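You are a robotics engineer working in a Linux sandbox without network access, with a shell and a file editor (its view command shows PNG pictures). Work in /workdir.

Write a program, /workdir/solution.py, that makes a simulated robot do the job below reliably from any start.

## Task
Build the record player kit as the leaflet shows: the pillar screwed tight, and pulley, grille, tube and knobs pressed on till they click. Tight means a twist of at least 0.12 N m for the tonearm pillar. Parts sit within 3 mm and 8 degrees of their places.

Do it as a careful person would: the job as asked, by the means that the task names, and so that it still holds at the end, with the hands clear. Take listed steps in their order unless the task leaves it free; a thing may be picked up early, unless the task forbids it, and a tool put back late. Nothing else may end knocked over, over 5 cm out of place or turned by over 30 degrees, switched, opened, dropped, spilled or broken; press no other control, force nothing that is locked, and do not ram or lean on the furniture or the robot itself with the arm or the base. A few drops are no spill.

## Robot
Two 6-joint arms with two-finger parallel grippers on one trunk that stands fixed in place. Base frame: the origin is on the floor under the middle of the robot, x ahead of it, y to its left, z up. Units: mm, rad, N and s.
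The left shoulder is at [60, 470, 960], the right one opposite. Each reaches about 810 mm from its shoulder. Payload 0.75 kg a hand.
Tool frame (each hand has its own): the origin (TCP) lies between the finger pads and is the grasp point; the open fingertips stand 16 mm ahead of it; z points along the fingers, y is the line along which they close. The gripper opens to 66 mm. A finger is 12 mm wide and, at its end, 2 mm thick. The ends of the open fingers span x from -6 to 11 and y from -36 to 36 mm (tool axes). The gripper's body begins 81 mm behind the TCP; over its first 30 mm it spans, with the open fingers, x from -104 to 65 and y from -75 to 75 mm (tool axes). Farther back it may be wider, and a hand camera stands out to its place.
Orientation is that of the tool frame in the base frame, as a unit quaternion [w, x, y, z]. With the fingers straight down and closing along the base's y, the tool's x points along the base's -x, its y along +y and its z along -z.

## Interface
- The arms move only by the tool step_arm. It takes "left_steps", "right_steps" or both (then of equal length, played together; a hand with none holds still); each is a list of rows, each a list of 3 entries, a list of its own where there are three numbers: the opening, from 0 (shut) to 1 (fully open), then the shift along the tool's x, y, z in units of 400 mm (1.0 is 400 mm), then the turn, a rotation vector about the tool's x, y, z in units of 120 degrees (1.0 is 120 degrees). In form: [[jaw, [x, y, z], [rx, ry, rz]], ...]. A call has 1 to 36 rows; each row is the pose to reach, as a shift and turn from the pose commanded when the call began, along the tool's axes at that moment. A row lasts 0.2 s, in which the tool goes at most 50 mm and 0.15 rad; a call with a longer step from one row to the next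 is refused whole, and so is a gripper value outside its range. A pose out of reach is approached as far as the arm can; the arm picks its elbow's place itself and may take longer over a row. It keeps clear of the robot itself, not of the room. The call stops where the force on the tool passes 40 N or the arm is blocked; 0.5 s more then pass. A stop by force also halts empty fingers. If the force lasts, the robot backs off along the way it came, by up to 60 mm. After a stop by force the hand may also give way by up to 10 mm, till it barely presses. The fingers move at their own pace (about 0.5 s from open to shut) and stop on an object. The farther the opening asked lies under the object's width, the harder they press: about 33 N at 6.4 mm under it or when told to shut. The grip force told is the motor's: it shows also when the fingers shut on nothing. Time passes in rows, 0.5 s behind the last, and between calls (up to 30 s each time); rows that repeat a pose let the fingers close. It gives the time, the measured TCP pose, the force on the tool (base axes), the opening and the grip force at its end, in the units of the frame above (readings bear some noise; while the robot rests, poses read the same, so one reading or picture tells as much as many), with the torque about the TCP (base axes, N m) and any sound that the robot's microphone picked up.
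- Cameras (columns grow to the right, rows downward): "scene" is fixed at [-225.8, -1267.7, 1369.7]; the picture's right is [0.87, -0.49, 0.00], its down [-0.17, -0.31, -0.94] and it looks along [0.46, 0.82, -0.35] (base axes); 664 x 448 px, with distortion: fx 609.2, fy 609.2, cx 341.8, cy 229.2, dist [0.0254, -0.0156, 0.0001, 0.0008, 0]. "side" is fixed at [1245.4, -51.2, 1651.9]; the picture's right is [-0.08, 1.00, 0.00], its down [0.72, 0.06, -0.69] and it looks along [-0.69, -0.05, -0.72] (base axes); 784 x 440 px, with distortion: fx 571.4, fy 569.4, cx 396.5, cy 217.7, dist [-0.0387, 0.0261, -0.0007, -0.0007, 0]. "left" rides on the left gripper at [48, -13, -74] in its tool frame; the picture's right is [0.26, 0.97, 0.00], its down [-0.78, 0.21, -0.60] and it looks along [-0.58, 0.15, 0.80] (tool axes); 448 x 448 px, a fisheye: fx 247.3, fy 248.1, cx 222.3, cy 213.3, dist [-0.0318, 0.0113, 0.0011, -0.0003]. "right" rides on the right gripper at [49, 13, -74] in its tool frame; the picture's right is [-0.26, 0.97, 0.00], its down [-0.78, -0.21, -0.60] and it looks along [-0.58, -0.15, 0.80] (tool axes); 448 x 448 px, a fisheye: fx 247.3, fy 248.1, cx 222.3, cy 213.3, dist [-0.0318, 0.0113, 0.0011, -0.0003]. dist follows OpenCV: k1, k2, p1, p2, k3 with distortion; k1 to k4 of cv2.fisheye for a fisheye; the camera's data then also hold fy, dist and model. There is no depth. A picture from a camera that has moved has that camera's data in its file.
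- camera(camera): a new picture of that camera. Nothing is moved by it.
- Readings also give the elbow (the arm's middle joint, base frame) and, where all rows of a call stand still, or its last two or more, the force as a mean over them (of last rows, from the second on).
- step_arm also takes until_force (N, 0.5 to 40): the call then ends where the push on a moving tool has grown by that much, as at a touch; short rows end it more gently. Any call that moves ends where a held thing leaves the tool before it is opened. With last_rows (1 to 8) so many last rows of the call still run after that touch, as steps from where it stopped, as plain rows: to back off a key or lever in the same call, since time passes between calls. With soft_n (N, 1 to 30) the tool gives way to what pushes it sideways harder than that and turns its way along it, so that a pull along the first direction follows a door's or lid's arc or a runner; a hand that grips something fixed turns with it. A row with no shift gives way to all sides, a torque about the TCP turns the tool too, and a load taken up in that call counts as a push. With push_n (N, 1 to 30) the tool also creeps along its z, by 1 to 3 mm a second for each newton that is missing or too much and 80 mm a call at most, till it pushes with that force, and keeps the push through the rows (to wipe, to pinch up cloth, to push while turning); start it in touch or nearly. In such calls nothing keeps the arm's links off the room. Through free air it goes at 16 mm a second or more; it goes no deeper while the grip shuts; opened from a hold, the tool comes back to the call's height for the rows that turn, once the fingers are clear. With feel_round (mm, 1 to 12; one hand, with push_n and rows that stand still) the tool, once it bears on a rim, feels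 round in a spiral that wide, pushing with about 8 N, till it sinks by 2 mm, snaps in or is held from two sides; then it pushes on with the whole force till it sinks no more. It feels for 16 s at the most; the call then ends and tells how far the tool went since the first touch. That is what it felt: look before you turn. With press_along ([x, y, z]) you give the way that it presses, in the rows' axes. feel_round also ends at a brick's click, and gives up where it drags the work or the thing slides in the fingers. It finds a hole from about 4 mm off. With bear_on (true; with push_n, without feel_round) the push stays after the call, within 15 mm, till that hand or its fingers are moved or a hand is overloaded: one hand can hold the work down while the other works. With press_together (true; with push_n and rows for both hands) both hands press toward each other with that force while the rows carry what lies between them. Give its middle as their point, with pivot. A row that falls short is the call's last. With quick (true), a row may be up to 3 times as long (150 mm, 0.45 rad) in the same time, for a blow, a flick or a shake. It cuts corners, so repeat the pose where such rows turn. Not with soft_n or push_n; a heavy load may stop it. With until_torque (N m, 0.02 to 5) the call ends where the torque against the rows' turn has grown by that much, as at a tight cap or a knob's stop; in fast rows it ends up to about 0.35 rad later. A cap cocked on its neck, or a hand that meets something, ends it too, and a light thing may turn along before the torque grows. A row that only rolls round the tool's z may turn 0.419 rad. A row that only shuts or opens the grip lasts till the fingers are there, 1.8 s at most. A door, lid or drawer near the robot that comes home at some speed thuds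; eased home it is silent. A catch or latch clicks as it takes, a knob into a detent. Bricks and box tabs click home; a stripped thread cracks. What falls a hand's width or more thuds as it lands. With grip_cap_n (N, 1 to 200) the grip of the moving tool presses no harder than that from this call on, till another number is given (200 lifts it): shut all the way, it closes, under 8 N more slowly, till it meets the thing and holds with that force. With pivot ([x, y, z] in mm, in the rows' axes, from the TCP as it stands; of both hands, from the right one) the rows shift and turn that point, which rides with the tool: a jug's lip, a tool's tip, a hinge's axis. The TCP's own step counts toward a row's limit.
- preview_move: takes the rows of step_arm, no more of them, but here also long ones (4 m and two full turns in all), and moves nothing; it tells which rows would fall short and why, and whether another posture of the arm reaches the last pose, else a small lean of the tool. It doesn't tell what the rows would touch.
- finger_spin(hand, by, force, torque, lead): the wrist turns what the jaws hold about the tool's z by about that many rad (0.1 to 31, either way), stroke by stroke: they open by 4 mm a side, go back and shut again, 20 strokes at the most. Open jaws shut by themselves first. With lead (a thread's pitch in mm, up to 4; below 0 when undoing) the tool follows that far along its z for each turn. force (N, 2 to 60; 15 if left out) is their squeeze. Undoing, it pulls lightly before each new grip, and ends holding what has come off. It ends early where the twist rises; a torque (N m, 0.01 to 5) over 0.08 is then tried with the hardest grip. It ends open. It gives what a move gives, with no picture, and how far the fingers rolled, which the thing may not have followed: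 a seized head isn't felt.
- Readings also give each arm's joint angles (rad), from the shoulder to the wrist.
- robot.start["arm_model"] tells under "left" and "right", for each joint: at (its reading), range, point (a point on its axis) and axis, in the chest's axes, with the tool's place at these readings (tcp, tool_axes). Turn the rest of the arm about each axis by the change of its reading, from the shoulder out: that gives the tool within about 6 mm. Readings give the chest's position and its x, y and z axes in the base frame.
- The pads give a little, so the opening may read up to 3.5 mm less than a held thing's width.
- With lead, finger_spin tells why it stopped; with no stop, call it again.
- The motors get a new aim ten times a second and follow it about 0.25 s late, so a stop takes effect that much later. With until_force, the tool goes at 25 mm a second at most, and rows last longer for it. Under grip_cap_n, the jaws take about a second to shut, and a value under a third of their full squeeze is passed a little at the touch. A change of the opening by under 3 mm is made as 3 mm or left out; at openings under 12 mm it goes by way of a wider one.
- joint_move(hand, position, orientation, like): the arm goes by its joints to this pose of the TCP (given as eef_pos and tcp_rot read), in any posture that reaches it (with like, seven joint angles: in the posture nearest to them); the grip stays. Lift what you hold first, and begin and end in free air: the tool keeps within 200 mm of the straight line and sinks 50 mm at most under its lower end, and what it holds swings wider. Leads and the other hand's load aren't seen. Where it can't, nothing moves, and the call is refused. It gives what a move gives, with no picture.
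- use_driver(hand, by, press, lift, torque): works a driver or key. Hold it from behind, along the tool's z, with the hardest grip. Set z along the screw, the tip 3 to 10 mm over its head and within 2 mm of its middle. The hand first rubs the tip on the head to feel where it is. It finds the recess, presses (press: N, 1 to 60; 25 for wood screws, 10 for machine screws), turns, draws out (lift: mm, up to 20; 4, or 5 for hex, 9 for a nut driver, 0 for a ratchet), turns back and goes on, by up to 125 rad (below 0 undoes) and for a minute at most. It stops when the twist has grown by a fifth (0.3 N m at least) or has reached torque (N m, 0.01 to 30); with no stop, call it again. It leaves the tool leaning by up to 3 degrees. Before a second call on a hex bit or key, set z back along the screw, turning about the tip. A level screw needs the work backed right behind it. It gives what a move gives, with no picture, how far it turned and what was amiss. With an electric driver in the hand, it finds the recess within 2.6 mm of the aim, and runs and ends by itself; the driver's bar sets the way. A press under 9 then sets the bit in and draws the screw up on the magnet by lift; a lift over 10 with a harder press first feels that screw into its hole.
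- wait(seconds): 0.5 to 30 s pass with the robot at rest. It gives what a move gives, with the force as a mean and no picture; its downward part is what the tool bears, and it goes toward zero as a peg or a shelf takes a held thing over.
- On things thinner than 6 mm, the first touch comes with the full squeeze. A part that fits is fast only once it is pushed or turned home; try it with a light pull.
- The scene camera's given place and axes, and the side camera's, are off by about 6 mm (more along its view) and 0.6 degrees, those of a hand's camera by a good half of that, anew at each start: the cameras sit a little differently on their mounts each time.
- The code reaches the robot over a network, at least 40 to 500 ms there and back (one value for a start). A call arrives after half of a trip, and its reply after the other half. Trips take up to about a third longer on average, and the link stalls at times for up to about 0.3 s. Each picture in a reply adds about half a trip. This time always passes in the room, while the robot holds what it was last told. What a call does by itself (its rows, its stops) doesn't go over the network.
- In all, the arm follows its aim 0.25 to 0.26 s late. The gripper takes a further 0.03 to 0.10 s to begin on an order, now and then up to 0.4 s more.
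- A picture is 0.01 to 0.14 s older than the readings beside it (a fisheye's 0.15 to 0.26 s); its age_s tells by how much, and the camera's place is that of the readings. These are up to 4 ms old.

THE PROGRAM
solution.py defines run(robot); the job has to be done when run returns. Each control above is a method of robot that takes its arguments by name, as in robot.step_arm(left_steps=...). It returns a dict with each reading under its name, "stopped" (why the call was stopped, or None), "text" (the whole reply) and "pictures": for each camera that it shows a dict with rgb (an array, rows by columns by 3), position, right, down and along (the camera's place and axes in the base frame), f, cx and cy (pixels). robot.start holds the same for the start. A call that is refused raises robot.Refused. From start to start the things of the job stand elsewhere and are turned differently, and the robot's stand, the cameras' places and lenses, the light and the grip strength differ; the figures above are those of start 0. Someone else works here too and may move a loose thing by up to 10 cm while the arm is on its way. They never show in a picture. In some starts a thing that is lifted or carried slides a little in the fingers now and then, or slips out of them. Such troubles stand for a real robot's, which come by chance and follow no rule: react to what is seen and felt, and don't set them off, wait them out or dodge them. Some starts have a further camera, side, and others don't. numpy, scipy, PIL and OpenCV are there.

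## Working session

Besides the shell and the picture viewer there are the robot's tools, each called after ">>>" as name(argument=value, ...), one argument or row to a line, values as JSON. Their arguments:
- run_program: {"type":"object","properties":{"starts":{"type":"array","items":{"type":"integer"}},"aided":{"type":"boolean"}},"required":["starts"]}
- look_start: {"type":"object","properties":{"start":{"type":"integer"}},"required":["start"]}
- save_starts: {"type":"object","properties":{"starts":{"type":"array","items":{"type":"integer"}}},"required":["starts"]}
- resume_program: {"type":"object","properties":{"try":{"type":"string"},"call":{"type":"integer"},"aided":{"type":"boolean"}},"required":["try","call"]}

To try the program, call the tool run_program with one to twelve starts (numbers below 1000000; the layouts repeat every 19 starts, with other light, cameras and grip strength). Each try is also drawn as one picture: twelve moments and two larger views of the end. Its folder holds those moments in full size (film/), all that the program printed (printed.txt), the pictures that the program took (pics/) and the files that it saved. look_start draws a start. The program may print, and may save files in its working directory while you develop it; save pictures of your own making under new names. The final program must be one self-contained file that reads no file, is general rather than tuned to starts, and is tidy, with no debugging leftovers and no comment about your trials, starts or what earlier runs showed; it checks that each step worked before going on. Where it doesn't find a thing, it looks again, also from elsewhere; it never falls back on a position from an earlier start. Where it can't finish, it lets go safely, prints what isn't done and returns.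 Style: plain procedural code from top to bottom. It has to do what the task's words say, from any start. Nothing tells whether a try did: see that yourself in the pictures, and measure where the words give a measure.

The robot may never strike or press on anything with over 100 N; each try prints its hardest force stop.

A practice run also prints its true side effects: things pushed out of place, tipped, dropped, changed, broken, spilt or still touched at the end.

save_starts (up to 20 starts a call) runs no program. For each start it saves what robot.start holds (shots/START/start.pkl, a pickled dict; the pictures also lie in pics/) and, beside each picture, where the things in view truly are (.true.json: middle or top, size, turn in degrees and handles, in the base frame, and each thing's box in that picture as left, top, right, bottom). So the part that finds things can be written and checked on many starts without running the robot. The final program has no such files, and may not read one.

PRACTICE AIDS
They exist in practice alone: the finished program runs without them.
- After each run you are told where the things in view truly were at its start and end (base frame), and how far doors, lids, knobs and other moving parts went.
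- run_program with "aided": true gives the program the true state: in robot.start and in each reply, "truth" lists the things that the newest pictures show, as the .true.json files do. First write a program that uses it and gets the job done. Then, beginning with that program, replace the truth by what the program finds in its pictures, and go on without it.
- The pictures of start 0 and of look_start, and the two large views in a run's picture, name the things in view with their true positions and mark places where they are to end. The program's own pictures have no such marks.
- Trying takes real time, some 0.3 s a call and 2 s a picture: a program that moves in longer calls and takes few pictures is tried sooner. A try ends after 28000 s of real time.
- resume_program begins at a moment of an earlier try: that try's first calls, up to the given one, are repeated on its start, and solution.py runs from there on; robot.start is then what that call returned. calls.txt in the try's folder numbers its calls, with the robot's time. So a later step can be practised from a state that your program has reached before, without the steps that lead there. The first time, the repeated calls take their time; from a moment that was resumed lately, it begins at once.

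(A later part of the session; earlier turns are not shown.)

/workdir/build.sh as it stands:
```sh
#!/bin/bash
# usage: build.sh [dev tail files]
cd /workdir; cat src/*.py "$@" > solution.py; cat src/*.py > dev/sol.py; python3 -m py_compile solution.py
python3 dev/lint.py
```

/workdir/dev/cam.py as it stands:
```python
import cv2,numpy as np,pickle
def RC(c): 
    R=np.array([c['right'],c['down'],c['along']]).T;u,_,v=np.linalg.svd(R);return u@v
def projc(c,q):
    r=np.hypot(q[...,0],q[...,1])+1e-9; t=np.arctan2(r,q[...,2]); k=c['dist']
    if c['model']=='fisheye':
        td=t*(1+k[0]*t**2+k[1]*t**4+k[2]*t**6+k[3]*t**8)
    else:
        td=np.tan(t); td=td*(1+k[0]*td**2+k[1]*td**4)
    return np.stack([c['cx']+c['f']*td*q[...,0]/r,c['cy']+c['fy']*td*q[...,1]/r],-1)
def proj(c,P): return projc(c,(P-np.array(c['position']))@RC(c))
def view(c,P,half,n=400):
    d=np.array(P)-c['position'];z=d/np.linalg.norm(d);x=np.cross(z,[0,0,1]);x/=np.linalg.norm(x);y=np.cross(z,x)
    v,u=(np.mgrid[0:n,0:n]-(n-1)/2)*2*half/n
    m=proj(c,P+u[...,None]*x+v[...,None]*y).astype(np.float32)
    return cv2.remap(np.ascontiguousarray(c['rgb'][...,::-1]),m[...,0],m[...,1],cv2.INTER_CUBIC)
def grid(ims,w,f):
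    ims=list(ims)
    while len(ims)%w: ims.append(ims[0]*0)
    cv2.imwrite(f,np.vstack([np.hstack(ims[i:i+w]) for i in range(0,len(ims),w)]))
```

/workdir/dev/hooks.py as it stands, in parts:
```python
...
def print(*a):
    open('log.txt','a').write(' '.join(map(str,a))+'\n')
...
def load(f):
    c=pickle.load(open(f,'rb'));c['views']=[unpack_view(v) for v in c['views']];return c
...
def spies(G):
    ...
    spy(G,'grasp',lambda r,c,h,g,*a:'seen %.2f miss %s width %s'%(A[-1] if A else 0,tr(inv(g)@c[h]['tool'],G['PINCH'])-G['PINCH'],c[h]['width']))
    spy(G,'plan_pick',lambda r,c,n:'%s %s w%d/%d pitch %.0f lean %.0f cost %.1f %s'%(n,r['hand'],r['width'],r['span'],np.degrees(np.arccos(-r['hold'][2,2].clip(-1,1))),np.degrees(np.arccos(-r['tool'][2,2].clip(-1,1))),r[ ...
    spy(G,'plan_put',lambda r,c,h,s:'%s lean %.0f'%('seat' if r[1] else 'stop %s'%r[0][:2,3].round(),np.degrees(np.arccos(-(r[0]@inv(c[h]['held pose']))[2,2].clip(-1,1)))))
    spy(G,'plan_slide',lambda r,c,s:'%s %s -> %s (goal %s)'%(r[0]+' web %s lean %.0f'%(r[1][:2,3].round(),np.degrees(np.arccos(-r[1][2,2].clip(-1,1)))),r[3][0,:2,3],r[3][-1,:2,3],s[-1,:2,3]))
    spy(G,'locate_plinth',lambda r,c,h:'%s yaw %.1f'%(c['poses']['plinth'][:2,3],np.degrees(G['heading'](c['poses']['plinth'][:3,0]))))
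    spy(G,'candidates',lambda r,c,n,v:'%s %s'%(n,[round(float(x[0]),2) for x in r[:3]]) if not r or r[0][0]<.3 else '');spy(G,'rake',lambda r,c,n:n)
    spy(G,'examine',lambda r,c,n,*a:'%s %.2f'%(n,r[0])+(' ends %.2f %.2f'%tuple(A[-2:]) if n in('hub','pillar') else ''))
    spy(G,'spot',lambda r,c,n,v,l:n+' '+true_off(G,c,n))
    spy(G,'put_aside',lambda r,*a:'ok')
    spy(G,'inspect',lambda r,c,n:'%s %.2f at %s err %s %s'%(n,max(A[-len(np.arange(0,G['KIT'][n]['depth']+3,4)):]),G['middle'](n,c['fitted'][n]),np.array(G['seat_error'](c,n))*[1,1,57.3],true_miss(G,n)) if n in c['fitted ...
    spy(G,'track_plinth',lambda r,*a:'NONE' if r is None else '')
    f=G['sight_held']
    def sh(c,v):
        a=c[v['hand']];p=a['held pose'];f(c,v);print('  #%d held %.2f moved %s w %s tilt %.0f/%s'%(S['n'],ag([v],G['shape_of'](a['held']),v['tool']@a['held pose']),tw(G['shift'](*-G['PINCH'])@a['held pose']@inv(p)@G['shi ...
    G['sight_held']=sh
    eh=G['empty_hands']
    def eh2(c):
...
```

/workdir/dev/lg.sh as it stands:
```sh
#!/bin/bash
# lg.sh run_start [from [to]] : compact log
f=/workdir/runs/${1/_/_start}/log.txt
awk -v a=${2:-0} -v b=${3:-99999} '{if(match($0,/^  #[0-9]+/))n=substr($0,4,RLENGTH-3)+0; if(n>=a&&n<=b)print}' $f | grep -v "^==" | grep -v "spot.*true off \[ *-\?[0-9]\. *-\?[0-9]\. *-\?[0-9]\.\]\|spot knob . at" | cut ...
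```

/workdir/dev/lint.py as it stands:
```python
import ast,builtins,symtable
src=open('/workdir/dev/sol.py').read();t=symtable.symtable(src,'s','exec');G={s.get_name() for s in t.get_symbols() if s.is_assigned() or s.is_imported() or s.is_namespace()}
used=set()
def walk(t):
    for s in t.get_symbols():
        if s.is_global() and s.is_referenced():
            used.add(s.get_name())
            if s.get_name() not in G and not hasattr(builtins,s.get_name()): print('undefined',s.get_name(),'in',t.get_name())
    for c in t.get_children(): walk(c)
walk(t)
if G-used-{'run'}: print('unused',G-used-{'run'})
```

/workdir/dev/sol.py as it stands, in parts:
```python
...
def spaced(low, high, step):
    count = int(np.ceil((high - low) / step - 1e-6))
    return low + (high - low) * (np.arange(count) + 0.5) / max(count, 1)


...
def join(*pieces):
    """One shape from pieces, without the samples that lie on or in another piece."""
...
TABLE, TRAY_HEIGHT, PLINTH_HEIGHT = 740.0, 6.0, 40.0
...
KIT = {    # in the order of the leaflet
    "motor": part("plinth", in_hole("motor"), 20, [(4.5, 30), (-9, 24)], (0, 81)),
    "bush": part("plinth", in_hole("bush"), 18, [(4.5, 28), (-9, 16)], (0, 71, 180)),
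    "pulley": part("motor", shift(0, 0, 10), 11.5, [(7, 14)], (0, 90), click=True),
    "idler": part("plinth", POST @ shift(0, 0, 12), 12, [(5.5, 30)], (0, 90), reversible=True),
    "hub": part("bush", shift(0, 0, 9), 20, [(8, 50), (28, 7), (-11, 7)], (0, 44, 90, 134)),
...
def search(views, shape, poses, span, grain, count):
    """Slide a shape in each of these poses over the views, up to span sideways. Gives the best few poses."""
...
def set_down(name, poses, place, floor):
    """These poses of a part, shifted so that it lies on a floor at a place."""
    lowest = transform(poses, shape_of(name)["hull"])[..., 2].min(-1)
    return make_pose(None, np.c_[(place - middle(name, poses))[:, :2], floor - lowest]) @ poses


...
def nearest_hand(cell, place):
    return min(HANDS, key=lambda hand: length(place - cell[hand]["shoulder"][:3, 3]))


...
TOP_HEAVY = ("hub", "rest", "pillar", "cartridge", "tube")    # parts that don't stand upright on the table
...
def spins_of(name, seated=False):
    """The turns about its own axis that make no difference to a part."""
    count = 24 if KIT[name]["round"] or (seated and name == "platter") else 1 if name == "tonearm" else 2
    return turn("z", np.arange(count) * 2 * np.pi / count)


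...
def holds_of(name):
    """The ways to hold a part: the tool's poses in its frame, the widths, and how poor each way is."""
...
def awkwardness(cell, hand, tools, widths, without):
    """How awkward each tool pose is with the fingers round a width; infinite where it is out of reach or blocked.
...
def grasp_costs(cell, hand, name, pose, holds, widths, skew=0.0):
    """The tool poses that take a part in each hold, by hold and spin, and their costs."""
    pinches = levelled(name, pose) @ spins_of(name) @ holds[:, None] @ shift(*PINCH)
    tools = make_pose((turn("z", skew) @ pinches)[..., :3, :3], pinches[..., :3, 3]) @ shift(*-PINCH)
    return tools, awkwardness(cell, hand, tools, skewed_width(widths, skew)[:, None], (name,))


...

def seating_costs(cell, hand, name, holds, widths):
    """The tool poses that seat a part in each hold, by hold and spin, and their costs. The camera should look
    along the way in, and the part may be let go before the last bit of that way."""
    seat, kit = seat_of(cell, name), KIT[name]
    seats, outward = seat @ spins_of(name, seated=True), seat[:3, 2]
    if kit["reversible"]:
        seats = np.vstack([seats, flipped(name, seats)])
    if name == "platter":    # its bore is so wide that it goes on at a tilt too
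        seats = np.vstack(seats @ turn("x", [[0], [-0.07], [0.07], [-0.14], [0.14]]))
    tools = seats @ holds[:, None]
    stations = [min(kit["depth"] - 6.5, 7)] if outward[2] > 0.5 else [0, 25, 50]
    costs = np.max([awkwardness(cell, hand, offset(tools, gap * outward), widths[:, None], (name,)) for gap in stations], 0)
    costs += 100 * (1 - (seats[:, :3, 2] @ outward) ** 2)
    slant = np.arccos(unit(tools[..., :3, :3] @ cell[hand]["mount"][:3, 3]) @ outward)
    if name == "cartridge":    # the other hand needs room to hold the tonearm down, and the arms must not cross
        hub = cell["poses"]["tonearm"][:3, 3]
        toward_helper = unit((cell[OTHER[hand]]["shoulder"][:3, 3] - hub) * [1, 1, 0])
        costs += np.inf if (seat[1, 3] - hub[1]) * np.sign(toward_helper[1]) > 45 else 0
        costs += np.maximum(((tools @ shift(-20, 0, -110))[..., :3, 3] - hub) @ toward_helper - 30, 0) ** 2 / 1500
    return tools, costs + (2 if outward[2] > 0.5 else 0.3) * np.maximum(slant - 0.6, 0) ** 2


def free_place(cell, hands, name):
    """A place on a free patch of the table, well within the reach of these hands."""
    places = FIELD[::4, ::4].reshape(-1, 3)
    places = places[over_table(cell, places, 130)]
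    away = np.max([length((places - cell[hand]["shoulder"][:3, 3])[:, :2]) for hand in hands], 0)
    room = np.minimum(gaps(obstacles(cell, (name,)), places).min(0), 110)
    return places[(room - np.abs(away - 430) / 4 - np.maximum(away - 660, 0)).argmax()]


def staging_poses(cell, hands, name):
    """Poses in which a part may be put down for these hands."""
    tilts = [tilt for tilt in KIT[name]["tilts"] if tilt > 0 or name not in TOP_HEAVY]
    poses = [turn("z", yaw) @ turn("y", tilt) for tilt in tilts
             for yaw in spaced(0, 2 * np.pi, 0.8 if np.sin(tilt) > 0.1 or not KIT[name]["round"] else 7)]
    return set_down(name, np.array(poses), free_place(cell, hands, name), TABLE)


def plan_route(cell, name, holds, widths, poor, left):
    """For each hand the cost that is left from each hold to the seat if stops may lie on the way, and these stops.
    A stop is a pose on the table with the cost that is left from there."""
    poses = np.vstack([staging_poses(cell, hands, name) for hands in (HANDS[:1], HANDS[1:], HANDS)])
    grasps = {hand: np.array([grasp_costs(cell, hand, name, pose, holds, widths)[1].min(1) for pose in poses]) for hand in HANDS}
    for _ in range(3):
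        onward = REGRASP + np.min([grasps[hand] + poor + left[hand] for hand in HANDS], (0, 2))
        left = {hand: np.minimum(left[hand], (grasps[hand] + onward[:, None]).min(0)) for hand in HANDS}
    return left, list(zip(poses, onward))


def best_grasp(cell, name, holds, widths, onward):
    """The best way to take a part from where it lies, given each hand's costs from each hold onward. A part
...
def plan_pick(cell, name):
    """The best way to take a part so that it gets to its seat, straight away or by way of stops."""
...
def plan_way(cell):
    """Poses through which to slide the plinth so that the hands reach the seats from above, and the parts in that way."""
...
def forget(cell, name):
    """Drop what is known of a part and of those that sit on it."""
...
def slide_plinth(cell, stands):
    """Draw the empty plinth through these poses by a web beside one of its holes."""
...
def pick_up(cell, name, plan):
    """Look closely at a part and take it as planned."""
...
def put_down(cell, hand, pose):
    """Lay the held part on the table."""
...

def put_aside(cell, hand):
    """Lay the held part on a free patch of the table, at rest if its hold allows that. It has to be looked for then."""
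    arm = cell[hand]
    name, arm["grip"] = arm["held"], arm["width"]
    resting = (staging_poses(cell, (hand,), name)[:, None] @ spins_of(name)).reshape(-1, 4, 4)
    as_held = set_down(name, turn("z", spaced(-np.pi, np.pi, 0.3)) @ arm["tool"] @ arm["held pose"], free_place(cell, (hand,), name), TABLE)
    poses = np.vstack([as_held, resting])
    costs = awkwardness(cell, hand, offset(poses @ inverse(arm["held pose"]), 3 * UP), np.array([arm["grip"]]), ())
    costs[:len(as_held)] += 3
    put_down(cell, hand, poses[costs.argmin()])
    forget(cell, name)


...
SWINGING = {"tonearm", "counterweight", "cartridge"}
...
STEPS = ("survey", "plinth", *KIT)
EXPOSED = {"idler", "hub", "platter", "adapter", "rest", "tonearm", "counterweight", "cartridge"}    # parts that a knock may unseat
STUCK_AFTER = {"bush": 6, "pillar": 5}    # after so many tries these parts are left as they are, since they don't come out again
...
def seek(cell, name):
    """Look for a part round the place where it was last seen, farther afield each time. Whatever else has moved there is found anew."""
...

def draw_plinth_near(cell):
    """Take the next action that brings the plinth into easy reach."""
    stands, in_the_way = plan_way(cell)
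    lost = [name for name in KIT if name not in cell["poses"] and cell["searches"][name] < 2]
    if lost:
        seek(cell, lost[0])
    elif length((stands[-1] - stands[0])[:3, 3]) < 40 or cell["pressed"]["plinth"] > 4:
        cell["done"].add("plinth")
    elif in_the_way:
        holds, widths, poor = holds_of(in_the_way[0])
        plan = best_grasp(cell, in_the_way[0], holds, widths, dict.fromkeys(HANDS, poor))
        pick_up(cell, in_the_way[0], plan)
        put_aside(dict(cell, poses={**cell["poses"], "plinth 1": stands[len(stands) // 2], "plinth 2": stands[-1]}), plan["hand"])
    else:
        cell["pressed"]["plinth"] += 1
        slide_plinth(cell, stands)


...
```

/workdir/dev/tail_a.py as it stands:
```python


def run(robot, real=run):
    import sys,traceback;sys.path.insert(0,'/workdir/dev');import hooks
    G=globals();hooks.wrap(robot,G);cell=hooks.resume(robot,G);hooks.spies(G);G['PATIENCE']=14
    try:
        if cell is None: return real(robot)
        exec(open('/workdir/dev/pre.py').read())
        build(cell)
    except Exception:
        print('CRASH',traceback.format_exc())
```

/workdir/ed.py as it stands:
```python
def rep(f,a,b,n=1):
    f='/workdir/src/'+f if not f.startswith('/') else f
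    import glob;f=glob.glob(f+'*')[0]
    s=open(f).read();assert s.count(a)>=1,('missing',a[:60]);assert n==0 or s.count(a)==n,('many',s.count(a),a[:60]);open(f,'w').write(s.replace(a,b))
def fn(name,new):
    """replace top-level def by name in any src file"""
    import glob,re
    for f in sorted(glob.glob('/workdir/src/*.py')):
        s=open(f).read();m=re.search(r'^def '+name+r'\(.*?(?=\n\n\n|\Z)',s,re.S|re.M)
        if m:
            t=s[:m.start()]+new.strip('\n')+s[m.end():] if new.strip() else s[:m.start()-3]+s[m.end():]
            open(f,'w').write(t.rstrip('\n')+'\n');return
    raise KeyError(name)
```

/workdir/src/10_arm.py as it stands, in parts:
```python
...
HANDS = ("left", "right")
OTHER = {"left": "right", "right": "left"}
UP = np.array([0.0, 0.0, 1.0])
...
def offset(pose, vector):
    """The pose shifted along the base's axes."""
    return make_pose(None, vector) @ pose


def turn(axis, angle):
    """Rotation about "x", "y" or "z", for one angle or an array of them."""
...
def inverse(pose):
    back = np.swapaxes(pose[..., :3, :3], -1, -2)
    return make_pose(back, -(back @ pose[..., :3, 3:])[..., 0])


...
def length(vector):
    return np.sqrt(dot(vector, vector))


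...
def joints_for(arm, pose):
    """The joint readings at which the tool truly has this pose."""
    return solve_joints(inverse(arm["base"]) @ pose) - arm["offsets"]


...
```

```bash
cd /workdir && python3 - <<'E'
from ed import *
rep('60','''def seating_costs(''','''def crosses(cell, hand):
    """Whether a hand at the tonearm's head would cross the other one at its hub."""
    return cell["poses"]["plinth"][1, 1] * np.sign(cell[hand]["shoulder"][1, 3]) > 0.33


def seating_costs(''')
rep('60','''        costs += np.inf if (seat[1, 3] - hub[1]) * np.sign(toward_helper[1]) > 45 else 0
''','''        costs += np.inf if crosses(cell, hand) else 0
''')
rep('60','''    if name == "cartridge":    # the other hand needs room to hold the tonearm down, and the arms must not cross''','''    if name == "cartridge":    # the other hand needs room to hold the tonearm down''')
rep('60','np.maximum(away - 660, 0)','np.maximum(away - 700, 0)')
fn('staging_poses','''def staging_poses(name, place):
    """Poses in which a part may be put down at a place."""
    tilts = [tilt for tilt in KIT[name]["tilts"] if tilt > 0 or name not in TOP_HEAVY]
    poses = [turn("z", yaw) @ turn("y", tilt) for tilt in tilts
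             for yaw in spaced(0, 2 * np.pi, 0.8 if np.sin(tilt) > 0.1 or not KIT[name]["round"] else 7)]
    return set_down(name, np.array(poses), place, TABLE)
''')
rep('60','staging_poses(cell, hands, name) for hands','staging_poses(name, free_place(cell, hands, name)) for hands')
fn('put_aside','''def put_aside(cell, hand, places):
    """Lay the held part at the first of these places that the hand can manage, at rest if its hold allows that.
    It has to be looked for then."""
    arm, poses, costs = cell[hand], [], []
    name, arm["grip"] = arm["held"], arm["width"]
    for rank, place in enumerate(places):
        resting = (staging_poses(name, place)[:, None] @ spins_of(name)).reshape(-1, 4, 4)
        as_held = set_down(name, turn("z", spaced(-np.pi, np.pi, 0.3)) @ arm["tool"] @ arm["held pose"], place, TABLE)
        poses += [*resting, *as_held]
        costs += [10 * rank] * len(resting) + [10 * rank + 3] * len(as_held)
    tools = offset(np.array(poses) @ inverse(arm["held pose"]), 3 * UP)
    costs = np.minimum(awkwardness(cell, hand, tools, np.array([arm["grip"]]), ()) + costs, 99 + length(joints_for(arm, tools) - arm["joints"]))
    put_down(cell, hand, poses[costs.argmin()])
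    forget(cell, name)
''')
fn('draw_plinth_near','''def make_way(cell, name, stands, hand_over):
    """Lay a part where the plinth won't pass, and if it is to be handed over, where the other hand reaches it too."""
    hand = nearest_hand(cell, cell["poses"][name][:3, 3])
    holds, widths, poor = holds_of(name)
    ahead = dict(cell, poses={**cell["poses"], "plinth 1": stands[len(stands) // 2], "plinth 2": stands[-1]})
    places = [free_place(ahead, hands, name) for hands in [HANDS] * hand_over + [(hand,)]]
    onward = np.min([grasp_costs(cell, hand, name, pose, holds, widths)[1] for pose in staging_poses(name, places[0])], (0, 2), initial=8)
    pick_up(cell, name, best_grasp(cell, name, holds, widths, {hand: poor + onward, OTHER[hand]: poor + np.inf}))
    put_aside(cell, hand, places)


def draw_plinth_near(cell):
    """Take the next action that brings the plinth into easy reach. It then covers all that both hands reach
    of the table, so the cartridge goes to the hand that is to fit it first."""
    poses = cell["poses"]
    stands, in_the_way = plan_way(cell)
    lost = [name for name in KIT if name not in poses and cell["searches"][name] < 2]
    if lost:
        seek(cell, lost[0])
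    elif "cartridge" in poses and crosses(cell, nearest_hand(cell, poses["cartridge"][:3, 3])):
        make_way(cell, "cartridge", stands, True)
    elif length((stands[-1] - stands[0])[:3, 3]) < 40 or cell["pressed"]["plinth"] > 4:
        cell["done"].add("plinth")
    elif in_the_way:
        make_way(cell, in_the_way[0], stands, False)
    else:
        cell["pressed"]["plinth"] += 1
        slide_plinth(cell, stands)
''')
rep('90','''            put_aside(cell, hand)
''','''            put_aside(cell, hand, [free_place(cell, (hand,), arm["held"])])
''')
rep('90','''EXPOSED = {"idler", "hub", "platter", "adapter", "rest", "tonearm", "counterweight", "cartridge"}    # parts that a knock may unseat''','''EXPOSED = {"idler", "hub", "platter", "adapter", "rest", "tube", *SWINGING}    # parts that a knock may unseat''')
E
./build.sh dev/tail_a.py; cd dev; export OMP_NUM_THREADS=1; cat > t27.py <<'E'
from dv import *
import hooks,sol,time,re
np.set_printoptions(precision=1,suppress=True,linewidth=200)
lean=lambda t:np.degrees(np.arccos(-t[2,2]))
def pu(c,n,plan):
    a=c[plan['hand']];print('  pick %s lean %.0f pitch %.0f cost %.1f'%(c['poses'][n][:3,3],lean(plan['tool']),lean(plan['hold']),plan['cost']));forget(c,n)
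    a['held'],a['held pose'],a['width'],a['tool']=n,inverse(plan['hold']),plan['width']-1,plan['tool']
def pd(c,h,p):
    print('  put',p[:3,3],'tilt %.0f lean %.0f'%(180-lean(p),lean(p@inverse(c[h]['held pose']))),joints_for(c[h],p@inverse(c[h]['held pose'])));c['put']=p
sol.pick_up,sol.put_down=pu,pd
for d in ['045_start7604','045_start7606','045_start7607','045_start7618','044_start5704','044_start5706','044_start5718','044_start1918','039_start5707']:
    L=open(f'../runs/{d}/log.txt').read();n=re.search(r'== plinth: call (\d+)',L)[1];c=hooks.load(f'../runs/{d}/ck{n}.pkl');print(d,n,c['poses']['plinth'][:2,3])
    if 'cartridge' not in c['poses']: continue
    make_way(c,'cartridge',plan_way(c)[0],True)
    m=re.search(r'== cartridge: call (\d+)',L)
    if m:
        k=hooks.load(f'../runs/{d}/ck{m[1]}.pkl');k['poses']['cartridge']=c['put'];p=plan_pick(k,'cartridge');print('  later',p['hand'],'%.1f'%p['cost'])
E
python3 t27.py
```

```text
045_start7604 168 [484.4   5.1]
  pick [ 540.8 -315.   760. ] lean 0 pitch 0 cost 8.0
  put [ 280. -264.  754.] tilt 0 lean 0 [ 0.7  0.3  2.3  0.   0.6 -0.2]
  later right 7.6
045_start7606 182 [483.7 -27.4]
  pick [ 537.7 -373.7  760. ] lean 31 pitch 30 cost 1.2
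  put [ 264.7 -201.8  748.8] tilt 74 lean 44 [0.5 0.5 2.3 1.3 0.8 0.3]
  later left inf
045_start7607 183 [475.6 -36.7]
  pick [ 705.6 -155.9  748.8] lean 46 pitch 120 cost 5.9
  put [263.3 169.8 748.8] tilt 74 lean 46 [ 1.1  1.1  0.9  1.   0.8 -1.4]
  later left 4.7
045_start7618 180 [503.8 -38.6]
  pick [ 672.6 -293.8  760. ] lean 32 pitch 30 cost 9.5
  put [ 280.1 -248.   754. ] tilt 2 lean 32 [ 0.8  0.7  1.8 -0.   1.3 -0. ]
  later right 16.7
044_start5704 167 [484.4   5.2]
  pick [ 541.1 -315.3  760. ] lean 0 pitch 0 cost 8.0
  put [ 280. -264.  754.] tilt 0 lean 0 [0.7 0.3 2.3 0.  0.6 0.4]
  later right 7.4
044_start5706 182 [483.3 -26.6]
  pick [ 537.2 -373.1  760. ] lean 30 pitch 30 cost 1.2
  put [ 264.7 -201.8  748.8] tilt 74 lean 44 [0.5 0.5 2.3 1.3 0.8 0.3]
  later left inf
044_start5718 179 [503.5 -38. ]
  pick [ 671.5 -292.6  760. ] lean 16 pitch 15 cost 9.8
  put [ 280. -248.  754.] tilt 1 lean 16 [ 0.8  0.5  2.  -0.   0.9 -0. ]
  later right 17.4
044_start1918 261 [503.4 -37.8]
  pick [ 671.5 -292.5  760. ] lean 15 pitch 15 cost 9.8
  put [ 280. -248.  754.] tilt 0 lean 15 [ 0.8  0.5  2.  -0.   0.9  0. ]
  later right 15.6
039_start5707 166 [475.4 -36.9]Traceback (most recent call last):
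  File "/workdir/dev/t27.py", line 14, in <module>
    make_way(c,'cartridge',plan_way(c)[0],True)
    ~~~~~~~~^^^^^^^^^^^^^^^^^^^^^^^^^^^^^^^^^^^
  File "/workdir/dev/sol.py", line 2118, in make_way
    onward = np.min([grasp_costs(cell, hand, name, pose, holds, widths)[1] for pose in staging_poses(name, places[0])], (0, 2), initial=8)
                     ~~~~~~~~~~~^^^^^^^^^^^^^^^^^^^^^^^^^^^^^^^^^^^^^^^
  File "/workdir/dev/sol.py", line 1433, in grasp_costs
    return tools, awkwardness(cell, hand, tools, skewed_width(widths, skew)[:, None], (name,))
                  ~~~~~~~~~~~^^^^^^^^^^^^^^^^^^^^^^^^^^^^^^^^^^^^^^^^^^^^^^^^^^^^^^^^^^^^^^^^^
  File "/workdir/dev/sol.py", line 1419, in awkwardness
    for failed in cell["failed"]:
                  ~~~~^^^^^^^^^^
KeyError: 'failed'
```

```bash
cd /workdir/dev; export OMP_NUM_THREADS=1; cat > t28.py <<'E'
from dv import *
import hooks,sol,time,re
np.set_printoptions(precision=1,suppress=True,linewidth=200)
for d in ['045_start7604','045_start7618','045_start7606']:
    L=open(f'../runs/{d}/log.txt').read();n=re.search(r'== plinth: call (\d+)',L)[1];c=hooks.load(f'../runs/{d}/ck{n}.pkl');print(d,n,c['poses']['plinth'][:2,3],free_place(c,HANDS,'cartridge'))
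    name='cartridge';holds,widths,poor=holds_of(name);k=(widths==24)&(poor<.8);holds,widths,poor=holds[k],widths[k],poor[k]
    for x in (230,260,290):
        print(x,end=': ')
        for y in (-150,-100,-50,0,50,100,150,200):
            print(y,'/'.join('%.1f'%np.min([grasp_costs(c,h,name,p,holds,widths)[1].min(1)+poor for p in staging_poses(name,np.array([x,y,TABLE]))[:8]]) for h in HANDS),end='  ')
        print()
E
python3 t28.py
```

```text
045_start7604 168 [484.4   5.1] [248.  -8. 754.]
230: -150 1.3/0.3  -100 1.3/0.3  -50 0.3/0.3  0 0.3/0.3  50 0.3/0.3  100 0.3/1.4  150 0.3/1.3  200 0.3/2.0  
260: -150 0.5/0.2  -100 0.3/0.2  -50 0.2/0.2  0 0.2/0.2  50 0.2/0.2  100 0.2/0.3  150 0.2/0.5  200 0.2/inf  
290: -150 0.4/0.2  -100 0.3/0.2  -50 0.2/0.2  0 0.2/0.2  50 0.2/0.2  100 0.2/0.3  150 0.2/0.4  200 0.2/1.0  
045_start7618 180 [503.8 -38.6] [264.   8. 754.]
230: -150 1.3/0.3  -100 1.3/0.3  -50 0.3/0.3  0 0.3/0.3  50 0.3/0.3  100 0.3/1.3  150 0.3/1.3  200 0.3/2.2  
260: -150 0.6/0.2  -100 0.3/0.2  -50 0.2/0.2  0 0.2/0.2  50 0.2/0.2  100 0.2/0.3  150 0.2/0.5  200 0.2/inf  
290: -150 0.5/0.2  -100 0.3/0.2  -50 0.2/0.2  0 0.2/0.2  50 0.2/0.2  100 0.2/0.3  150 0.2/0.5  200 0.2/1.3  
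045_start7606 182 [483.7 -27.4] [248.  -8. 754.]
230: -150 2.1/0.3  -100 1.4/0.3  -50 0.3/0.3  0 0.3/0.3  50 0.3/0.3  100 0.3/1.2  150 0.3/1.3  200 0.3/2.0  
260: -150 0.5/0.2  -100 0.3/0.2  -50 0.2/0.2  0 0.2/0.2  50 0.2/0.2  100 0.2/0.3  150 0.2/0.5  200 0.2/inf  
290: -150 0.4/0.2  -100 0.3/0.2  -50 0.2/0.2  0 0.2/0.2  50 0.2/0.2  100 0.2/0.3  150 0.2/0.4  200 0.2/1.0  
```

```bash
cd /workdir && python3 - <<'E'
from ed import *
rep('60','np.maximum(away - 700, 0)','np.maximum(away - 660, 0)')
fn('put_aside','''def put_aside(cell, hand, place):
    """Lay the held part at a place on the table, at rest if its hold allows that. It has to be looked for then."""
    arm = cell[hand]
    name, arm["grip"] = arm["held"], arm["width"]
    resting = (staging_poses(name, place)[:, None] @ spins_of(name)).reshape(-1, 4, 4)
    as_held = set_down(name, turn("z", spaced(-np.pi, np.pi, 0.3)) @ arm["tool"] @ arm["held pose"], place, TABLE)
    poses = np.vstack([as_held, resting])
    costs = awkwardness(cell, hand, offset(poses @ inverse(arm["held pose"]), 3 * UP), np.array([arm["grip"]]), ())
    costs[:len(as_held)] += 3
    put_down(cell, hand, poses[costs.argmin()])
    forget(cell, name)
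''')
fn('make_way','''def make_way(cell, name, stands, receivers):
    """Lay a part where the plinth won't pass. A hand that isn't among its receivers lays it where both hands reach it."""
    holds, widths, poor = holds_of(name)
    ahead = dict(cell, poses={**cell["poses"], "plinth 1": stands[len(stands) // 2], "plinth 2": stands[-1]})
    places, onward = {}, {}
    for hand in HANDS:
        places[hand] = free_place(ahead, (hand,), name) if hand in receivers else free_place(cell, HANDS, name)
        laying = [grasp_costs(cell, hand, name, pose, holds, widths)[1] for pose in staging_poses(name, places[hand])]
        onward[hand] = poor + np.min(laying, (0, 2), initial=3) + 10 * (hand not in receivers)
    plan = best_grasp(cell, name, holds, widths, onward)
    pick_up(cell, name, plan)
    put_aside(cell, plan["hand"], places[plan["hand"]])
''')
fn('draw_plinth_near','''def draw_plinth_near(cell):
    """Take the next action that brings the plinth into easy reach. It then covers all of the table that both
    hands reach, so the cartridge must first get to the side of a hand that can fit it."""
    poses, fitters = cell["poses"], [hand for hand in HANDS if not crosses(cell, hand)]
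    stands, in_the_way = plan_way(cell)
    lost = [name for name in KIT if name not in poses and cell["searches"][name] < 2]
    if lost:
        seek(cell, lost[0])
    elif "cartridge" in poses and nearest_hand(cell, poses["cartridge"][:3, 3]) not in fitters:
        make_way(cell, "cartridge", stands, fitters)
    elif length((stands[-1] - stands[0])[:3, 3]) < 40 or cell["pressed"]["plinth"] > 4:
        cell["done"].add("plinth")
    elif in_the_way:
        make_way(cell, in_the_way[0], stands, fitters if in_the_way[0] == "cartridge" else HANDS)
    else:
        cell["pressed"]["plinth"] += 1
        slide_plinth(cell, stands)
''')
rep('90','''[free_place(cell, (hand,), arm["held"])])''','''free_place(cell, (hand,), arm["held"]))''')
E
./build.sh dev/tail_a.py; dev/lg.sh 045_7604 260 700 | cut -c1-420; echo; dev/lg.sh 045_7610 140 860 | cut -c1-420
```

```text
#265 inspect motor 0.36 at [-105.4 -35.9 0.6] err [0.5 -0.3 0.2] TRUE [-105.9 -36.2 1 ] tilt 0; 
#265 pick bush left w16/16 pitch 120 lean 59 cost 8.2 at [438 509 754] t179 off [4 -3 -1] t180; #275 grasp seen 0.48 miss [0.3 0.4 -0.6] width 15.1; #276 put stop [246 148] lean 49; #280 held 0.27 moved [-1.6 0.1 -0.8] w 15.1 tilt 73/72; 
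#289 pick bush right w28/28 pitch 52 lean 23 cost 1.5 at [248 152 752] t71 off [-3 2 40] t72; #304 grasp seen 0.46 miss [-1.1 0.5 0 ] width 26.6; #305 put seat lean 52; #309 held 0.42 moved [0.2 0.5 1.7] w 26.6 tilt 0/1; #313 held 0.49 moved [0.3 -0.6 1 ] w 26.6 tilt 0/1; entry [0.3 0.8 -3.6] [-4.7, -7.0, 6.1]; #322 the right went: [0.3, 2.8, -5.5]; felt [0.6 3.9 -8.8] [1.0, 0.5, -0.9]; left [0.5 5 9.1] [-5.9, -10.1,
#339 inspect bush 0.39 at [-55.3 -3 5.6] err [3 10.1 5.9] TRUE [-56.2 -2.3 8 ] tilt 13; pressed 36 [0.4 -5.7 -9.8] [5.7, 7.8, 34.2]; 
#377 inspect bush 0.36 at [-54.1 0.3 -5.6] err [0.9 -1.1 1.4] TRUE [-54.7 0.5 -3 ] tilt 0; 
#377 pick pulley right w14/14 pitch 15 lean 16 cost 1.0 at [568 -152 747] t2 off [-4 -4 0] t0; #387 grasp seen 0.46 miss [0.3 -0.6 0.1] width 12.9; #388 put seat lean 15; #392 held 0.22 moved [0 1.1 0.7] w 12.9 tilt 0/1; #396 held 0.19 moved [0 0.1 -0.1] w 12.9 tilt 1/1; entry [0.1 0.9 -0.8] [3.4, 3.8, 5.5]; #405 the right went: [0.2, -0.4, -9.9]: SANK; felt [0.7 0.7 -10.2] [0.0, -0.4, -0.9]; left [1 1.5 0.8] [-3.2, 
#422 inspect pulley 0.34 at [-105.3 -36.2 17.1] err [0.5 0.1 1.2] TRUE [-104.9 -36.3 18 ] tilt 0; pressed 44 [-0.4 1.2 -0.8] [3.8, -4.9, 36.5]; 
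#461 inspect pulley 0.24 at [-105.5 -35.7 16.6] err [0.6 -0.4 1.4] TRUE [-105.9 -36.2 17 ] tilt 0; 
#461 pick pulley left w14/14 pitch 128 lean 51 cost 8.1 at [438 32 797] t179 off [-2 -2 0] t0; #471 grasp seen 0.28 miss [0.1 -0.3 0.4] width 12.9; #472 put stop [282 207] lean 38; #476 held 0.42 moved [-0.1 0.5 -0.8] w 12.9 tilt 90/89; 
#485 pick pulley left w14/14 pitch 60 lean 30 cost 2.8 at [280 200 747] t90 off [-3 0 39] t89; #496 grasp seen 0.53 miss [0.4 1.5 0.5] width 12.9; #497 put seat lean 60; #501 held 0.50 moved [1 -1.2 0.1] w 12.9 tilt 1/180; #505 held 0.44 moved [0.6 -0.2 0.4] w 12.9 tilt 1/179; entry [-1.1 -0.1 -5.4] [-2.8, 2.1, 2.4]; left [0.7 -1.3 -1.3] [-2.9, 4.5, 8.5]; 
#531 inspect pulley 0.19 at [-104.8 -35.6 16.2] err [0.2 -0.8 0.4] TRUE [-104.7 -35.4 17 ] tilt 180; pressed 36 [0.1 0.7 0.2] [4.9, -5.9, 32.2]; 
#569 inspect pulley 0.24 at [-104.8 -35.6 16.2] err [0.3 -0.8 1.4] TRUE [-104.7 -35.4 17 ] tilt 180; 
#569 pick pulley left w14/14 pitch 135 lean 45 cost 8.6 at [438 32 796] t179 off [-3 -3 1] t180; #581 grasp seen 0.29 miss [-0.2 -1.3 0.1] width 12.9; #582 put stop [282 207] lean 45; #586 held 0.38 moved [-0.1 1.1 -0.9] w 12.9 tilt 90/90; 
#595 pick pulley left w14/14 pitch 60 lean 30 cost 2.8 at [280 200 747] t90 off [-2 1 40] t90; #607 grasp seen 0.52 miss [-0.6 -0 0.5] width 12.9; #608 put seat lean 60; #612 held 0.51 moved [0.8 0.1 0.4] w 12.9 tilt 0/1; #616 held 0.43 moved [0.5 -0 0 ] w 12.9 tilt 1/1; entry [0.5 -0.2 -6.2] [-3.5, 2.9, 2.0]; left [1.2 -1.3 -0.3] [-5.3, 9.3, 10.3]; 
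#641 inspect pulley 0.24 at [-104.9 -36.1 17.3] err [0.3 0.3 0.9] TRUE [-104.9 -36.3 18 ] tilt 0; #655 heard: snap; pressed 20 [0.5 -0.4 -0.6] [3.1, -4.1, 14.2]; 
#668 inspect pulley 0.24 at [-104.9 -36.2 16.5] err [0.5 -0.5 0.3] TRUE [-104.9 -36.3 17 ] tilt 0; 
#668 pick idler right w30/30 pitch 7 lean 4 cost 0.4 at [522 -379 752] t3 off [-7 -4 -1] t0; #681 grasp seen 0.59 miss [0.4 0.4 1.7] width 28.8; #682 put seat lean 7; #687 held 0.48 moved [0.2 -1.5 1 ] w 28.8 tilt 0/3; #692 held 0.48 moved [0.2 -0.2 0.3] w 28.8 tilt 0/3; entry [-0.4 -1 -6.1] [-5.5, -7.6, 1.2]; left [0.2 -0.6 -1.4] [3.8, 3.4, 8.6]; 

#140 spot idler at [505 -435 751] t0 off [10 2 -0] t0; #154 examine hub 0.14 ends 0.07 0.07; #167 examine hub 0.04 ends 0.04 0.02; #182 examine hub 0.09 ends 0.05 0.06; #182 spot hub NOT FOUND true [[484.0, 189.0, 771.0], 90]; 
#182 candidates pulley [0.23]; #195 examine pulley 0.22; #195 spot speaker at [655 -437 758] t1 off [10 4 0] t0; 
#195 candidates pillar [0.25, 0.23, 0.23]; #209 examine pillar 0.29 ends 0.22 0.07; #222 examine pillar 0.26 ends 0.20 0.06; #235 examine pillar 0.21 ends 0.13 0.09; #249 examine hub 0.05 ends 0.03 0.03; #263 examine hub 0.06 ends 0.03 0.03; #276 examine hub 0.04 ends 0.06 0.03; #276 spot hub NOT FOUND true [[484.0, 189.0, 771.0], 90]; #368 examine hub 0.40 ends 0.20 0.05; 
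#368 slide right web [-80 -15] lean 0 [455.5 -20.6] -> [356 -48] (goal [356 -48]); #379 grasp seen 0.66 miss [-0.1 -0.4 0 ] width 45.0; 
#391 locate_plinth [359.1 -45.1] yaw 12.4; 
#391 pick motor left w30/30 pitch 8 lean 7 cost 0.1 at [476 339 767] t1 off [4 2 -1] t0; #407 grasp seen 0.37 miss [-0.5 -0.5 0.8] width 28.4; #408 put seat lean 8; #412 held 0.29 moved [-1.1 -1 -0.4] w 28.4 tilt 1/2; #416 held 0.26 moved [0.3 -0 0.1] w 28.4 tilt 0/1; entry [-0.1 -0.4 -5.5] [0.6, -2.8, 0.6]; left [-0.1 -1.1 5.3] [-1.0, 0.7, 9.8]; 
#441 inspect motor 0.39 at [-105.3 -36.1 0.8] err [0.3 -0.1 0.4] TRUE [-104.9 -36.3 1 ] tilt 0; 
#441 pick bush left w16/16 pitch 120 lean 58 cost 7.1 at [559 449 754] t178 off [3 3 -1] t180; #453 grasp seen 0.50 miss [-0.5 0.2 1.5] width 14.8; #454 put stop [278 148] lean 49; #458 held 0.46 moved [-2.9 0.6 -0.2] w 14.8 tilt 74/74; 
#466 pick bush right w28/28 pitch 45 lean 26 cost 0.8 at [280 152 752] t71 off [4 2 39] t74; #480 grasp seen 0.46 miss [-0.4 -0.2 -0.4] width 26.6; #481 put seat lean 45; #485 held 0.08 moved [0.2 1.2 1.5] w 26.6 tilt 0/1; #489 held 0.12 moved [0.2 -0.3 0.7] w 26.6 tilt 0/1; entry [0.3 -0.8 -3.3] [-3.4, -9.5, 5.2]; #499 the right went: [0.9, 0.6, -5.0]: SANK; felt [1.4 -0.3 -8 ] [-1.3, -1.4, 0.1]; left [1.5 -0.3 9.8]
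#516 inspect bush 0.58 at [-54.6 0.7 6.7] err [0.8 11.2 0.2] TRUE [-54.3 0.2 8 ] tilt 1; pressed 48 [-3 -4.8 -7.9] [4.8, 9.0, 32.9]; 
#556 inspect bush 0.58 at [-55.3 -0.4 -1.7] err [0.5 2.8 3.1] TRUE [-55.5 -0.5 0 ] tilt 5; pressed 40 [0.3 1.5 -2.9] [0.9, 0.7, 31.8]; 
#595 inspect bush 0.43 at [-55.4 -0.2 -4.4] err [0.4 0.1 1.3] TRUE [-55.5 -0.5 -3 ] tilt 0; 
#595 pick pulley right w14/14 pitch 15 lean 12 cost 0.5 at [679 -359 754] t3 off [7 2 -1] t0; #607 grasp seen 0.17 miss [-1.1 0.5 1 ] width 12.6; #608 put seat lean 15; #612 held 0.31 moved [-1 0.2 -0.4] w 12.6 tilt 1/2; #616 held 0.34 moved [-1 0.1 -0.3] w 12.6 tilt 1/1; entry [-0.2 1.2 1.7] [-0.7, -1.1, 6.7]; #623 the right went: [-0.5, -3.1, -11.4]: SANK; felt [-0.2 -1.7 -9.4] [0.5, -0.4, 1.3]; left [0.8 -0.2 1.9]
#638 inspect pulley 0.22 at [-105 -35.7 17.1] err [0.1 0.1 0.8] TRUE [-104.6 -35.4 18 ] tilt 0; #652 heard: snap; pressed 24 [-0.7 0.4 -0.7] [0.4, 1.5, 17.6]; 
#665 inspect pulley 0.32 at [-104.8 -35.5 16.6] err [0.3 -0.4 0.2] TRUE [-104.6 -35.4 17 ] tilt 0; 
#665 pick idler right w30/30 pitch 0 lean 0 cost 0.3 at [505 -435 751] t0 off [10 2 -0] t0; #675 grasp seen 0.56 miss [1.7 0.5 1.5] width 28.8; #676 put seat lean 0; #680 held 0.57 moved [-0 -2.2 0.6] w 28.8 tilt 1/1; #684 held 0.53 moved [-0 -0.3 0.6] w 28.8 tilt 0/1; entry [-0.2 0.1 -7.8] [-0.3, -0.4, 1.1]; left [0.3 0.8 -1.2] [1.0, -1.8, 7.5]; 
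#709 inspect idler 0.62 at [-91.9 -17.1 17.6] err [0.3 0.1 1.5] TRUE [-92.1 -16.7 18 ] tilt 0; 
#709 pick hub left w50/50 pitch 75 lean 22 cost 3.5 at [478 186 771] t91 off [6 3 0] t90; #721 grasp seen 0.38 miss [0.5 0 1.7] width 48.6; #722 put stop [283 158] lean 31; #726 held 0.27 moved [-0.9 -0.2 -0.3] w 48.6 tilt 43/42; 
#735 pick hub right w50/50 pitch 15 lean 29 cost 0.3 at [280 152 765] t44 off [3 2 36] t42; 
Setback: the hub is not where it was; #743 track_plinth NONE; 
#746 locate_plinth [358.8 -44.8] yaw 12.5; #769 examine hub 0.43 ends 0.16 0.05; 
#769 pick hub left w50/50 pitch 30 lean 12 cost 0.5 at [266 174 764] t42 off [6 1 -0] t43; #783 grasp seen 0.45 miss [0.4 -0.5 -0.1] width 47.9; #784 put seat lean 30; #788 held 0.50 moved [-1 -0.5 -2.3] w 47.9 tilt 1/1; #792 held 0.56 moved [-0 0.1 -0.3] w 47.9 tilt 1/1; entry [-0.3 -0 -5.6] [-5.1, 7.3, 1.0]; left [0.1 -1 0.6] [5.3, -4.2, 7.4]; 
#818 inspect hub 0.33 at [-54.9 -0.5 19.5] err [0.5 0.5 0.3] TRUE [-54.6 -0.7 20 ] tilt 0; 
#818 pick platter left w43/43 pitch 0 lean 0 cost 2.2 at [590 275 764] t0 off [6 2 1] t0; #828 grasp seen 0.70 miss [-0.4 0.9 1.1] width 43.9; #831 held 0.68 moved [-0.1 1.2 -1 ] w 43.9 tilt 1/1; #831 put seat lean 0; #835 held 0.56 moved [0.1 -0.1 -0 ] w 43.9 tilt 1/1; #839 held 0.67 moved [-0 0.1 -0 ] w 43.9 tilt 0/0; entry [-0.7 -0.3 -5.2] [1.1, -3.0, -3.5]; left [-0.5 -0.7 1.2] [-1.8, 5.6, 1.9]; 
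```

```bash
cd /workdir; dev/lg.sh 045_7618 570 700 | cut -c1-520; echo; dev/lg.sh 045_7609 200 235 | cut -c1-520;  dev/lg.sh 045_7609 1100 1200 | cut -c1-820; echo; dev/lg.sh 045_7610 1700 1960 | cut -c1-520; dev/lg.sh 045_7615 1590 1800 | cut -c1-320
```

```text
#589 inspect hub 0.36 at [-55 0.1 19.2] err [0.1 0.2 0.2] TRUE [-55.1 -0.5 20 ] tilt 0; 
#589 pick platter left w43/43 pitch 0 lean 0 cost 4.4 at [610 279 765] t0 off [-1 5 0] t0; #601 grasp seen 0.70 miss [0.6 -0.5 -0 ] width 44.5; #602 row 8 (left hand): the held thing left the tool; 
Setback: the platter is not held as it should be; #607 track_plinth NONE; 
#610 locate_plinth [348.6 -30.1] yaw 167.7; 
#621 pick platter left w43/43 pitch 0 lean 1 cost 4.7 at [608 279 765] t1 off [-1 5 0] t0; #631 grasp seen 0.53 miss [-1.1 -1.3 0.5] width 44.1; #634 held 0.66 moved [0.6 0.7 -0.8] w 44.1 tilt 1/0; #634 put seat lean 9; #638 held 0.66 moved [-0.2 0.3 -0 ] w 44.1 tilt 7/7; #642 held 0.65 moved [-0 0 0] w 44.1 tilt 7/7; entry [-0.3 0.6 -7.8] [-6.6, 8.5, -4.0]; left [-0.1 -0.2 1.3] [-6.7, 9.1, 5.5]; 
#668 inspect platter 0.61 at [-55.1 -0 30.2] err [0.1 0.2 0.2] TRUE [-55.1 -0.5 32 ] tilt 0; 
#668 pick adapter right w38/38 pitch 0 lean 0 cost 0.3 at [433 -438 752] t0 off [7 5 -1] t0; #682 grasp seen 0.37 miss [-0.1 2.9 -0.2] width 36.9; #683 put seat lean 0; #687 held 0.47 moved [-0.3 -0.7 0.5] w 36.9 tilt 1/1; #691 held 0.49 moved [-0.9 0.1 0.1] w 36.9 tilt 1/1; entry [0.2 1.1 -5.1] [-1.6, -1.5, 2.6]; left [0.9 1.6 8.6] [0.9, 2.5, 11.5]; 

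#202 row 3 (right hand): the held thing left the tool; 
#208 locate_plinth [482.6 74.5] yaw 72.1; 
#208 slide right web [-78 -17] lean 11 [482.6 74.5] -> [332 64] (goal [332 64]); #220 grasp seen 0.67 miss [-1.2 1.2 -0.1] width 45.9; #226 row 5 (right hand): the arm was blocked; 
#232 locate_plinth [373 72.7] yaw 71.1; 
#232 slide right web [-77 -19] lean 0 [373 72.7] -> [332 48] (goal [332 48]); 

#1109 inspect counterweight 0.47 at [56.3 88.8 51 ] err [0.3 0.2 0.6] TRUE [56.3 89.4 52 ] tilt 7; 
#1119 inspect cartridge 0.53 at [49.3 -74.3 55.1] err [1.1 3.8 4.4] TRUE [49.7 -73.7 57 ] tilt 8; pressed 36 [0.9 4.1 -2.8] [6.1, -8.5, 28.7]; #1156 row 9 (right hand): the arm was blocked; 
#1167 inspect tonearm 0.33 at [54.7 9.2 50.9] err [0.4 -0.1 0.2] TRUE [55.6 9.7 52 ] tilt 0; 
#1177 inspect counterweight 0.44 at [54.7 94 50.9] err [0.3 4.8 1.2] TRUE [54.9 94.2 52 ] tilt 7; 
#1187 inspect cartridge 0.58 at [54.8 -73.2 52 ] err [0.7 0.3 2.2] TRUE [54.8 -73.2 53 ] tilt 0; 
#1187 pick counterweight left w24/24 pitch 90 lean 1 cost 0.1 at [253 130 831] t89 off [-1 1 1] t7; #1197 grasp seen 0.41 miss [-0.3 -0.1 0.7] width 22.6; 


#1712 inspect knob 1 0.31 at [117.7 -40.1 11.5] err [0.7 0.5 3.6] None; 
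#1712 pick knob 1 right w22/22 pitch 8 lean 5 cost 0.4 at [483 -57 792] t4; #1726 grasp seen 0.32 miss [0.1 -0.7 -0.7] width 21.6; #1727 put seat lean 8; #1731 held 0.40 moved [0.1 -1.2 -1.7] w 21.6 tilt 0/None; 
Setback: the knob 1 is upside down; #1734 held 0.38 moved [-0.2 0.1 -0.3] w 21.2 tilt 1/None; #1742 put_aside ok; 
#1744 locate_plinth [362.4 -43.7] yaw 13.7; 
#1754 inspect platter 0.56 at [-55.4 -0.5 30.5] err [0.6 0.5 0.6] TRUE [-55.8 -1.5 32 ] tilt 0; 
#1764 inspect adapter 0.50 at [-55.2 -0.1 40.7] err [0.6 -0.3 0.4] TRUE [-56.5 -0.3 42 ] tilt 0; 
#1775 inspect rest 0.56 at [55.3 -28 20.1] err [0.3 -0.9 0.1] TRUE [55.3 -27.1 22 ] tilt 0; 
#1784 inspect tonearm 0.38 at [55 9.6 50.9] err [0.6 -0.1 0.7] TRUE [53.7 10.2 52 ] tilt 0; 
#1794 inspect counterweight 0.46 at [55.5 89.7 51 ] err [0.5 0.1 0.9] TRUE [53.7 90.2 52 ] tilt 7; 
#1804 inspect cartridge 0.53 at [54 -74 52] err [0.7 0.8 1.4] TRUE [54 -73 53] tilt 2; 
#1814 pick knob 1 right w22/22 pitch 7 lean 7 cost 0.2 at [282 -298 748] t0; #1824 grasp seen 0.36 miss [-0.3 0.3 0.2] width 21.6; #1825 put seat lean 7; #1829 held 0.43 moved [-0.1 0.3 0.1] w 21.6 tilt 1/None; #1833 held 0.48 moved [-0 -0.1 0 ] w 21.6 tilt 0/None; entry [0.6 0.9 -2 ] [-1.6, -0.8, 4.9]; #1844 the right went: [-0.4, 0.2, -5.0]: SANK; felt [-0.2 0.5 -4.9] [-7.7, -4.9, -1.0]; left [2.7 3.3 10.8] [6.4, 5.8, 8.5]; 
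#1859 inspect knob 1 0.34 at [119.7 -38.8 16.3] err [2.9 5.3 4.2] None; pressed 20 [-7.2 1.7 1.2] [-2.9, -1.6, 15.0]; 
#1884 inspect knob 1 0.31 at [117.2 -40.2 12 ] err [0.3 1 4.8] None; #1906 row 2 (right hand): the force on the tool passed its limit at 43 N (the readings are from after the stop); pressed 48 [-2.5 -2.1 2.4] [-6.5, -5.8, 0.7]; 
#1919 inspect knob 1 0.33 at [117.8 -39.5 11.3] err [1 0.3 4.3] None; #1933 heard: snap; pressed 24 [-1.8 -0.8 0.7] [-0.3, -0.2, 16.2]; 
#1946 inspect knob 1 0.33 at [117.5 -39.9 10.2] err [0.5 -0.8 3.6] None; 
#1946 pick knob 2 right w22/22 pitch 0 lean 0 cost 0.2 at [398 -239 754] t0; #1956 grasp seen 0.38 miss [-0.5 0.8 -0.1] width 21.6; #1957 put seat lean 0; 

#1610 inspect knob 2 0.45 at [116.9 -83.9 12.3] err [0.1 1.3 2.5] None; 
#1610 pick knob 2 right w22/22 pitch 0 lean 2 cost 0.1 at [201 -103 792] t2; #1620 grasp seen 0.29 miss [-0.5 -0 -6.5] width 21.7; #1621 put seat lean 0; #1625 held 0.43 moved [0.1 1.3 5.4] w 21.7 tilt 1/None; #1629 held 0.20 moved [0.1 0 0.2] w 21.7 tilt 0/None; entry [-0.1 0.5 -1.1] [-0.8, -0.1, 4.8]; #1637 the right
#1653 inspect knob 2 0.38 at [116.5 -84.1 11.9] err [0.5 0.9 1.1] None; pressed 24 [0.6 1 0.7] [-0.3, -0.1, 14.5]; 
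#1680 inspect knob 2 0.48 at [117 -83.6 12.5] err [0.4 1.5 2.5] None; pressed 28 [-0.4 -0.2 0.3] [1.5, 2.4, 16.2]; 
#1707 inspect knob 2 0.27 at [116.4 -84.3 12.7] err [0.7 1.7 3 ] None; pressed 24 [-0.4 0.2 0.3] [-0.6, -1.9, 14.8]; 
#1734 inspect knob 2 0.35 at [117 -83.9 12 ] err [0.1 1 0.8] None; 
#1734 pick knob 2 left w22/22 pitch 0 lean 1 cost 0.3 at [201 -103 792] t1; #1747 grasp seen 0.59 miss [0 -1 0.7] width 21.7; #1748 put seat lean 0; #1753 held 0.41 moved [0.1 0.3 -0.3] w 21.7 tilt 0/None; #1757 held 0.26 moved [0.2 0.1 -0.5] w 21.7 tilt 0/None; entry [0 0.3 -5.1] [-2.3, 6.3, 1.5]; left [0.5 -0.4 0.7] 
#1782 inspect knob 2 0.52 at [116.8 -83.1 12.4] err [0.9 1.4 3.5] None; #1798 heard: snap; pressed 24 [-0.4 0.6 -0.8] [0.1, 0.7, 18.0]; 
```

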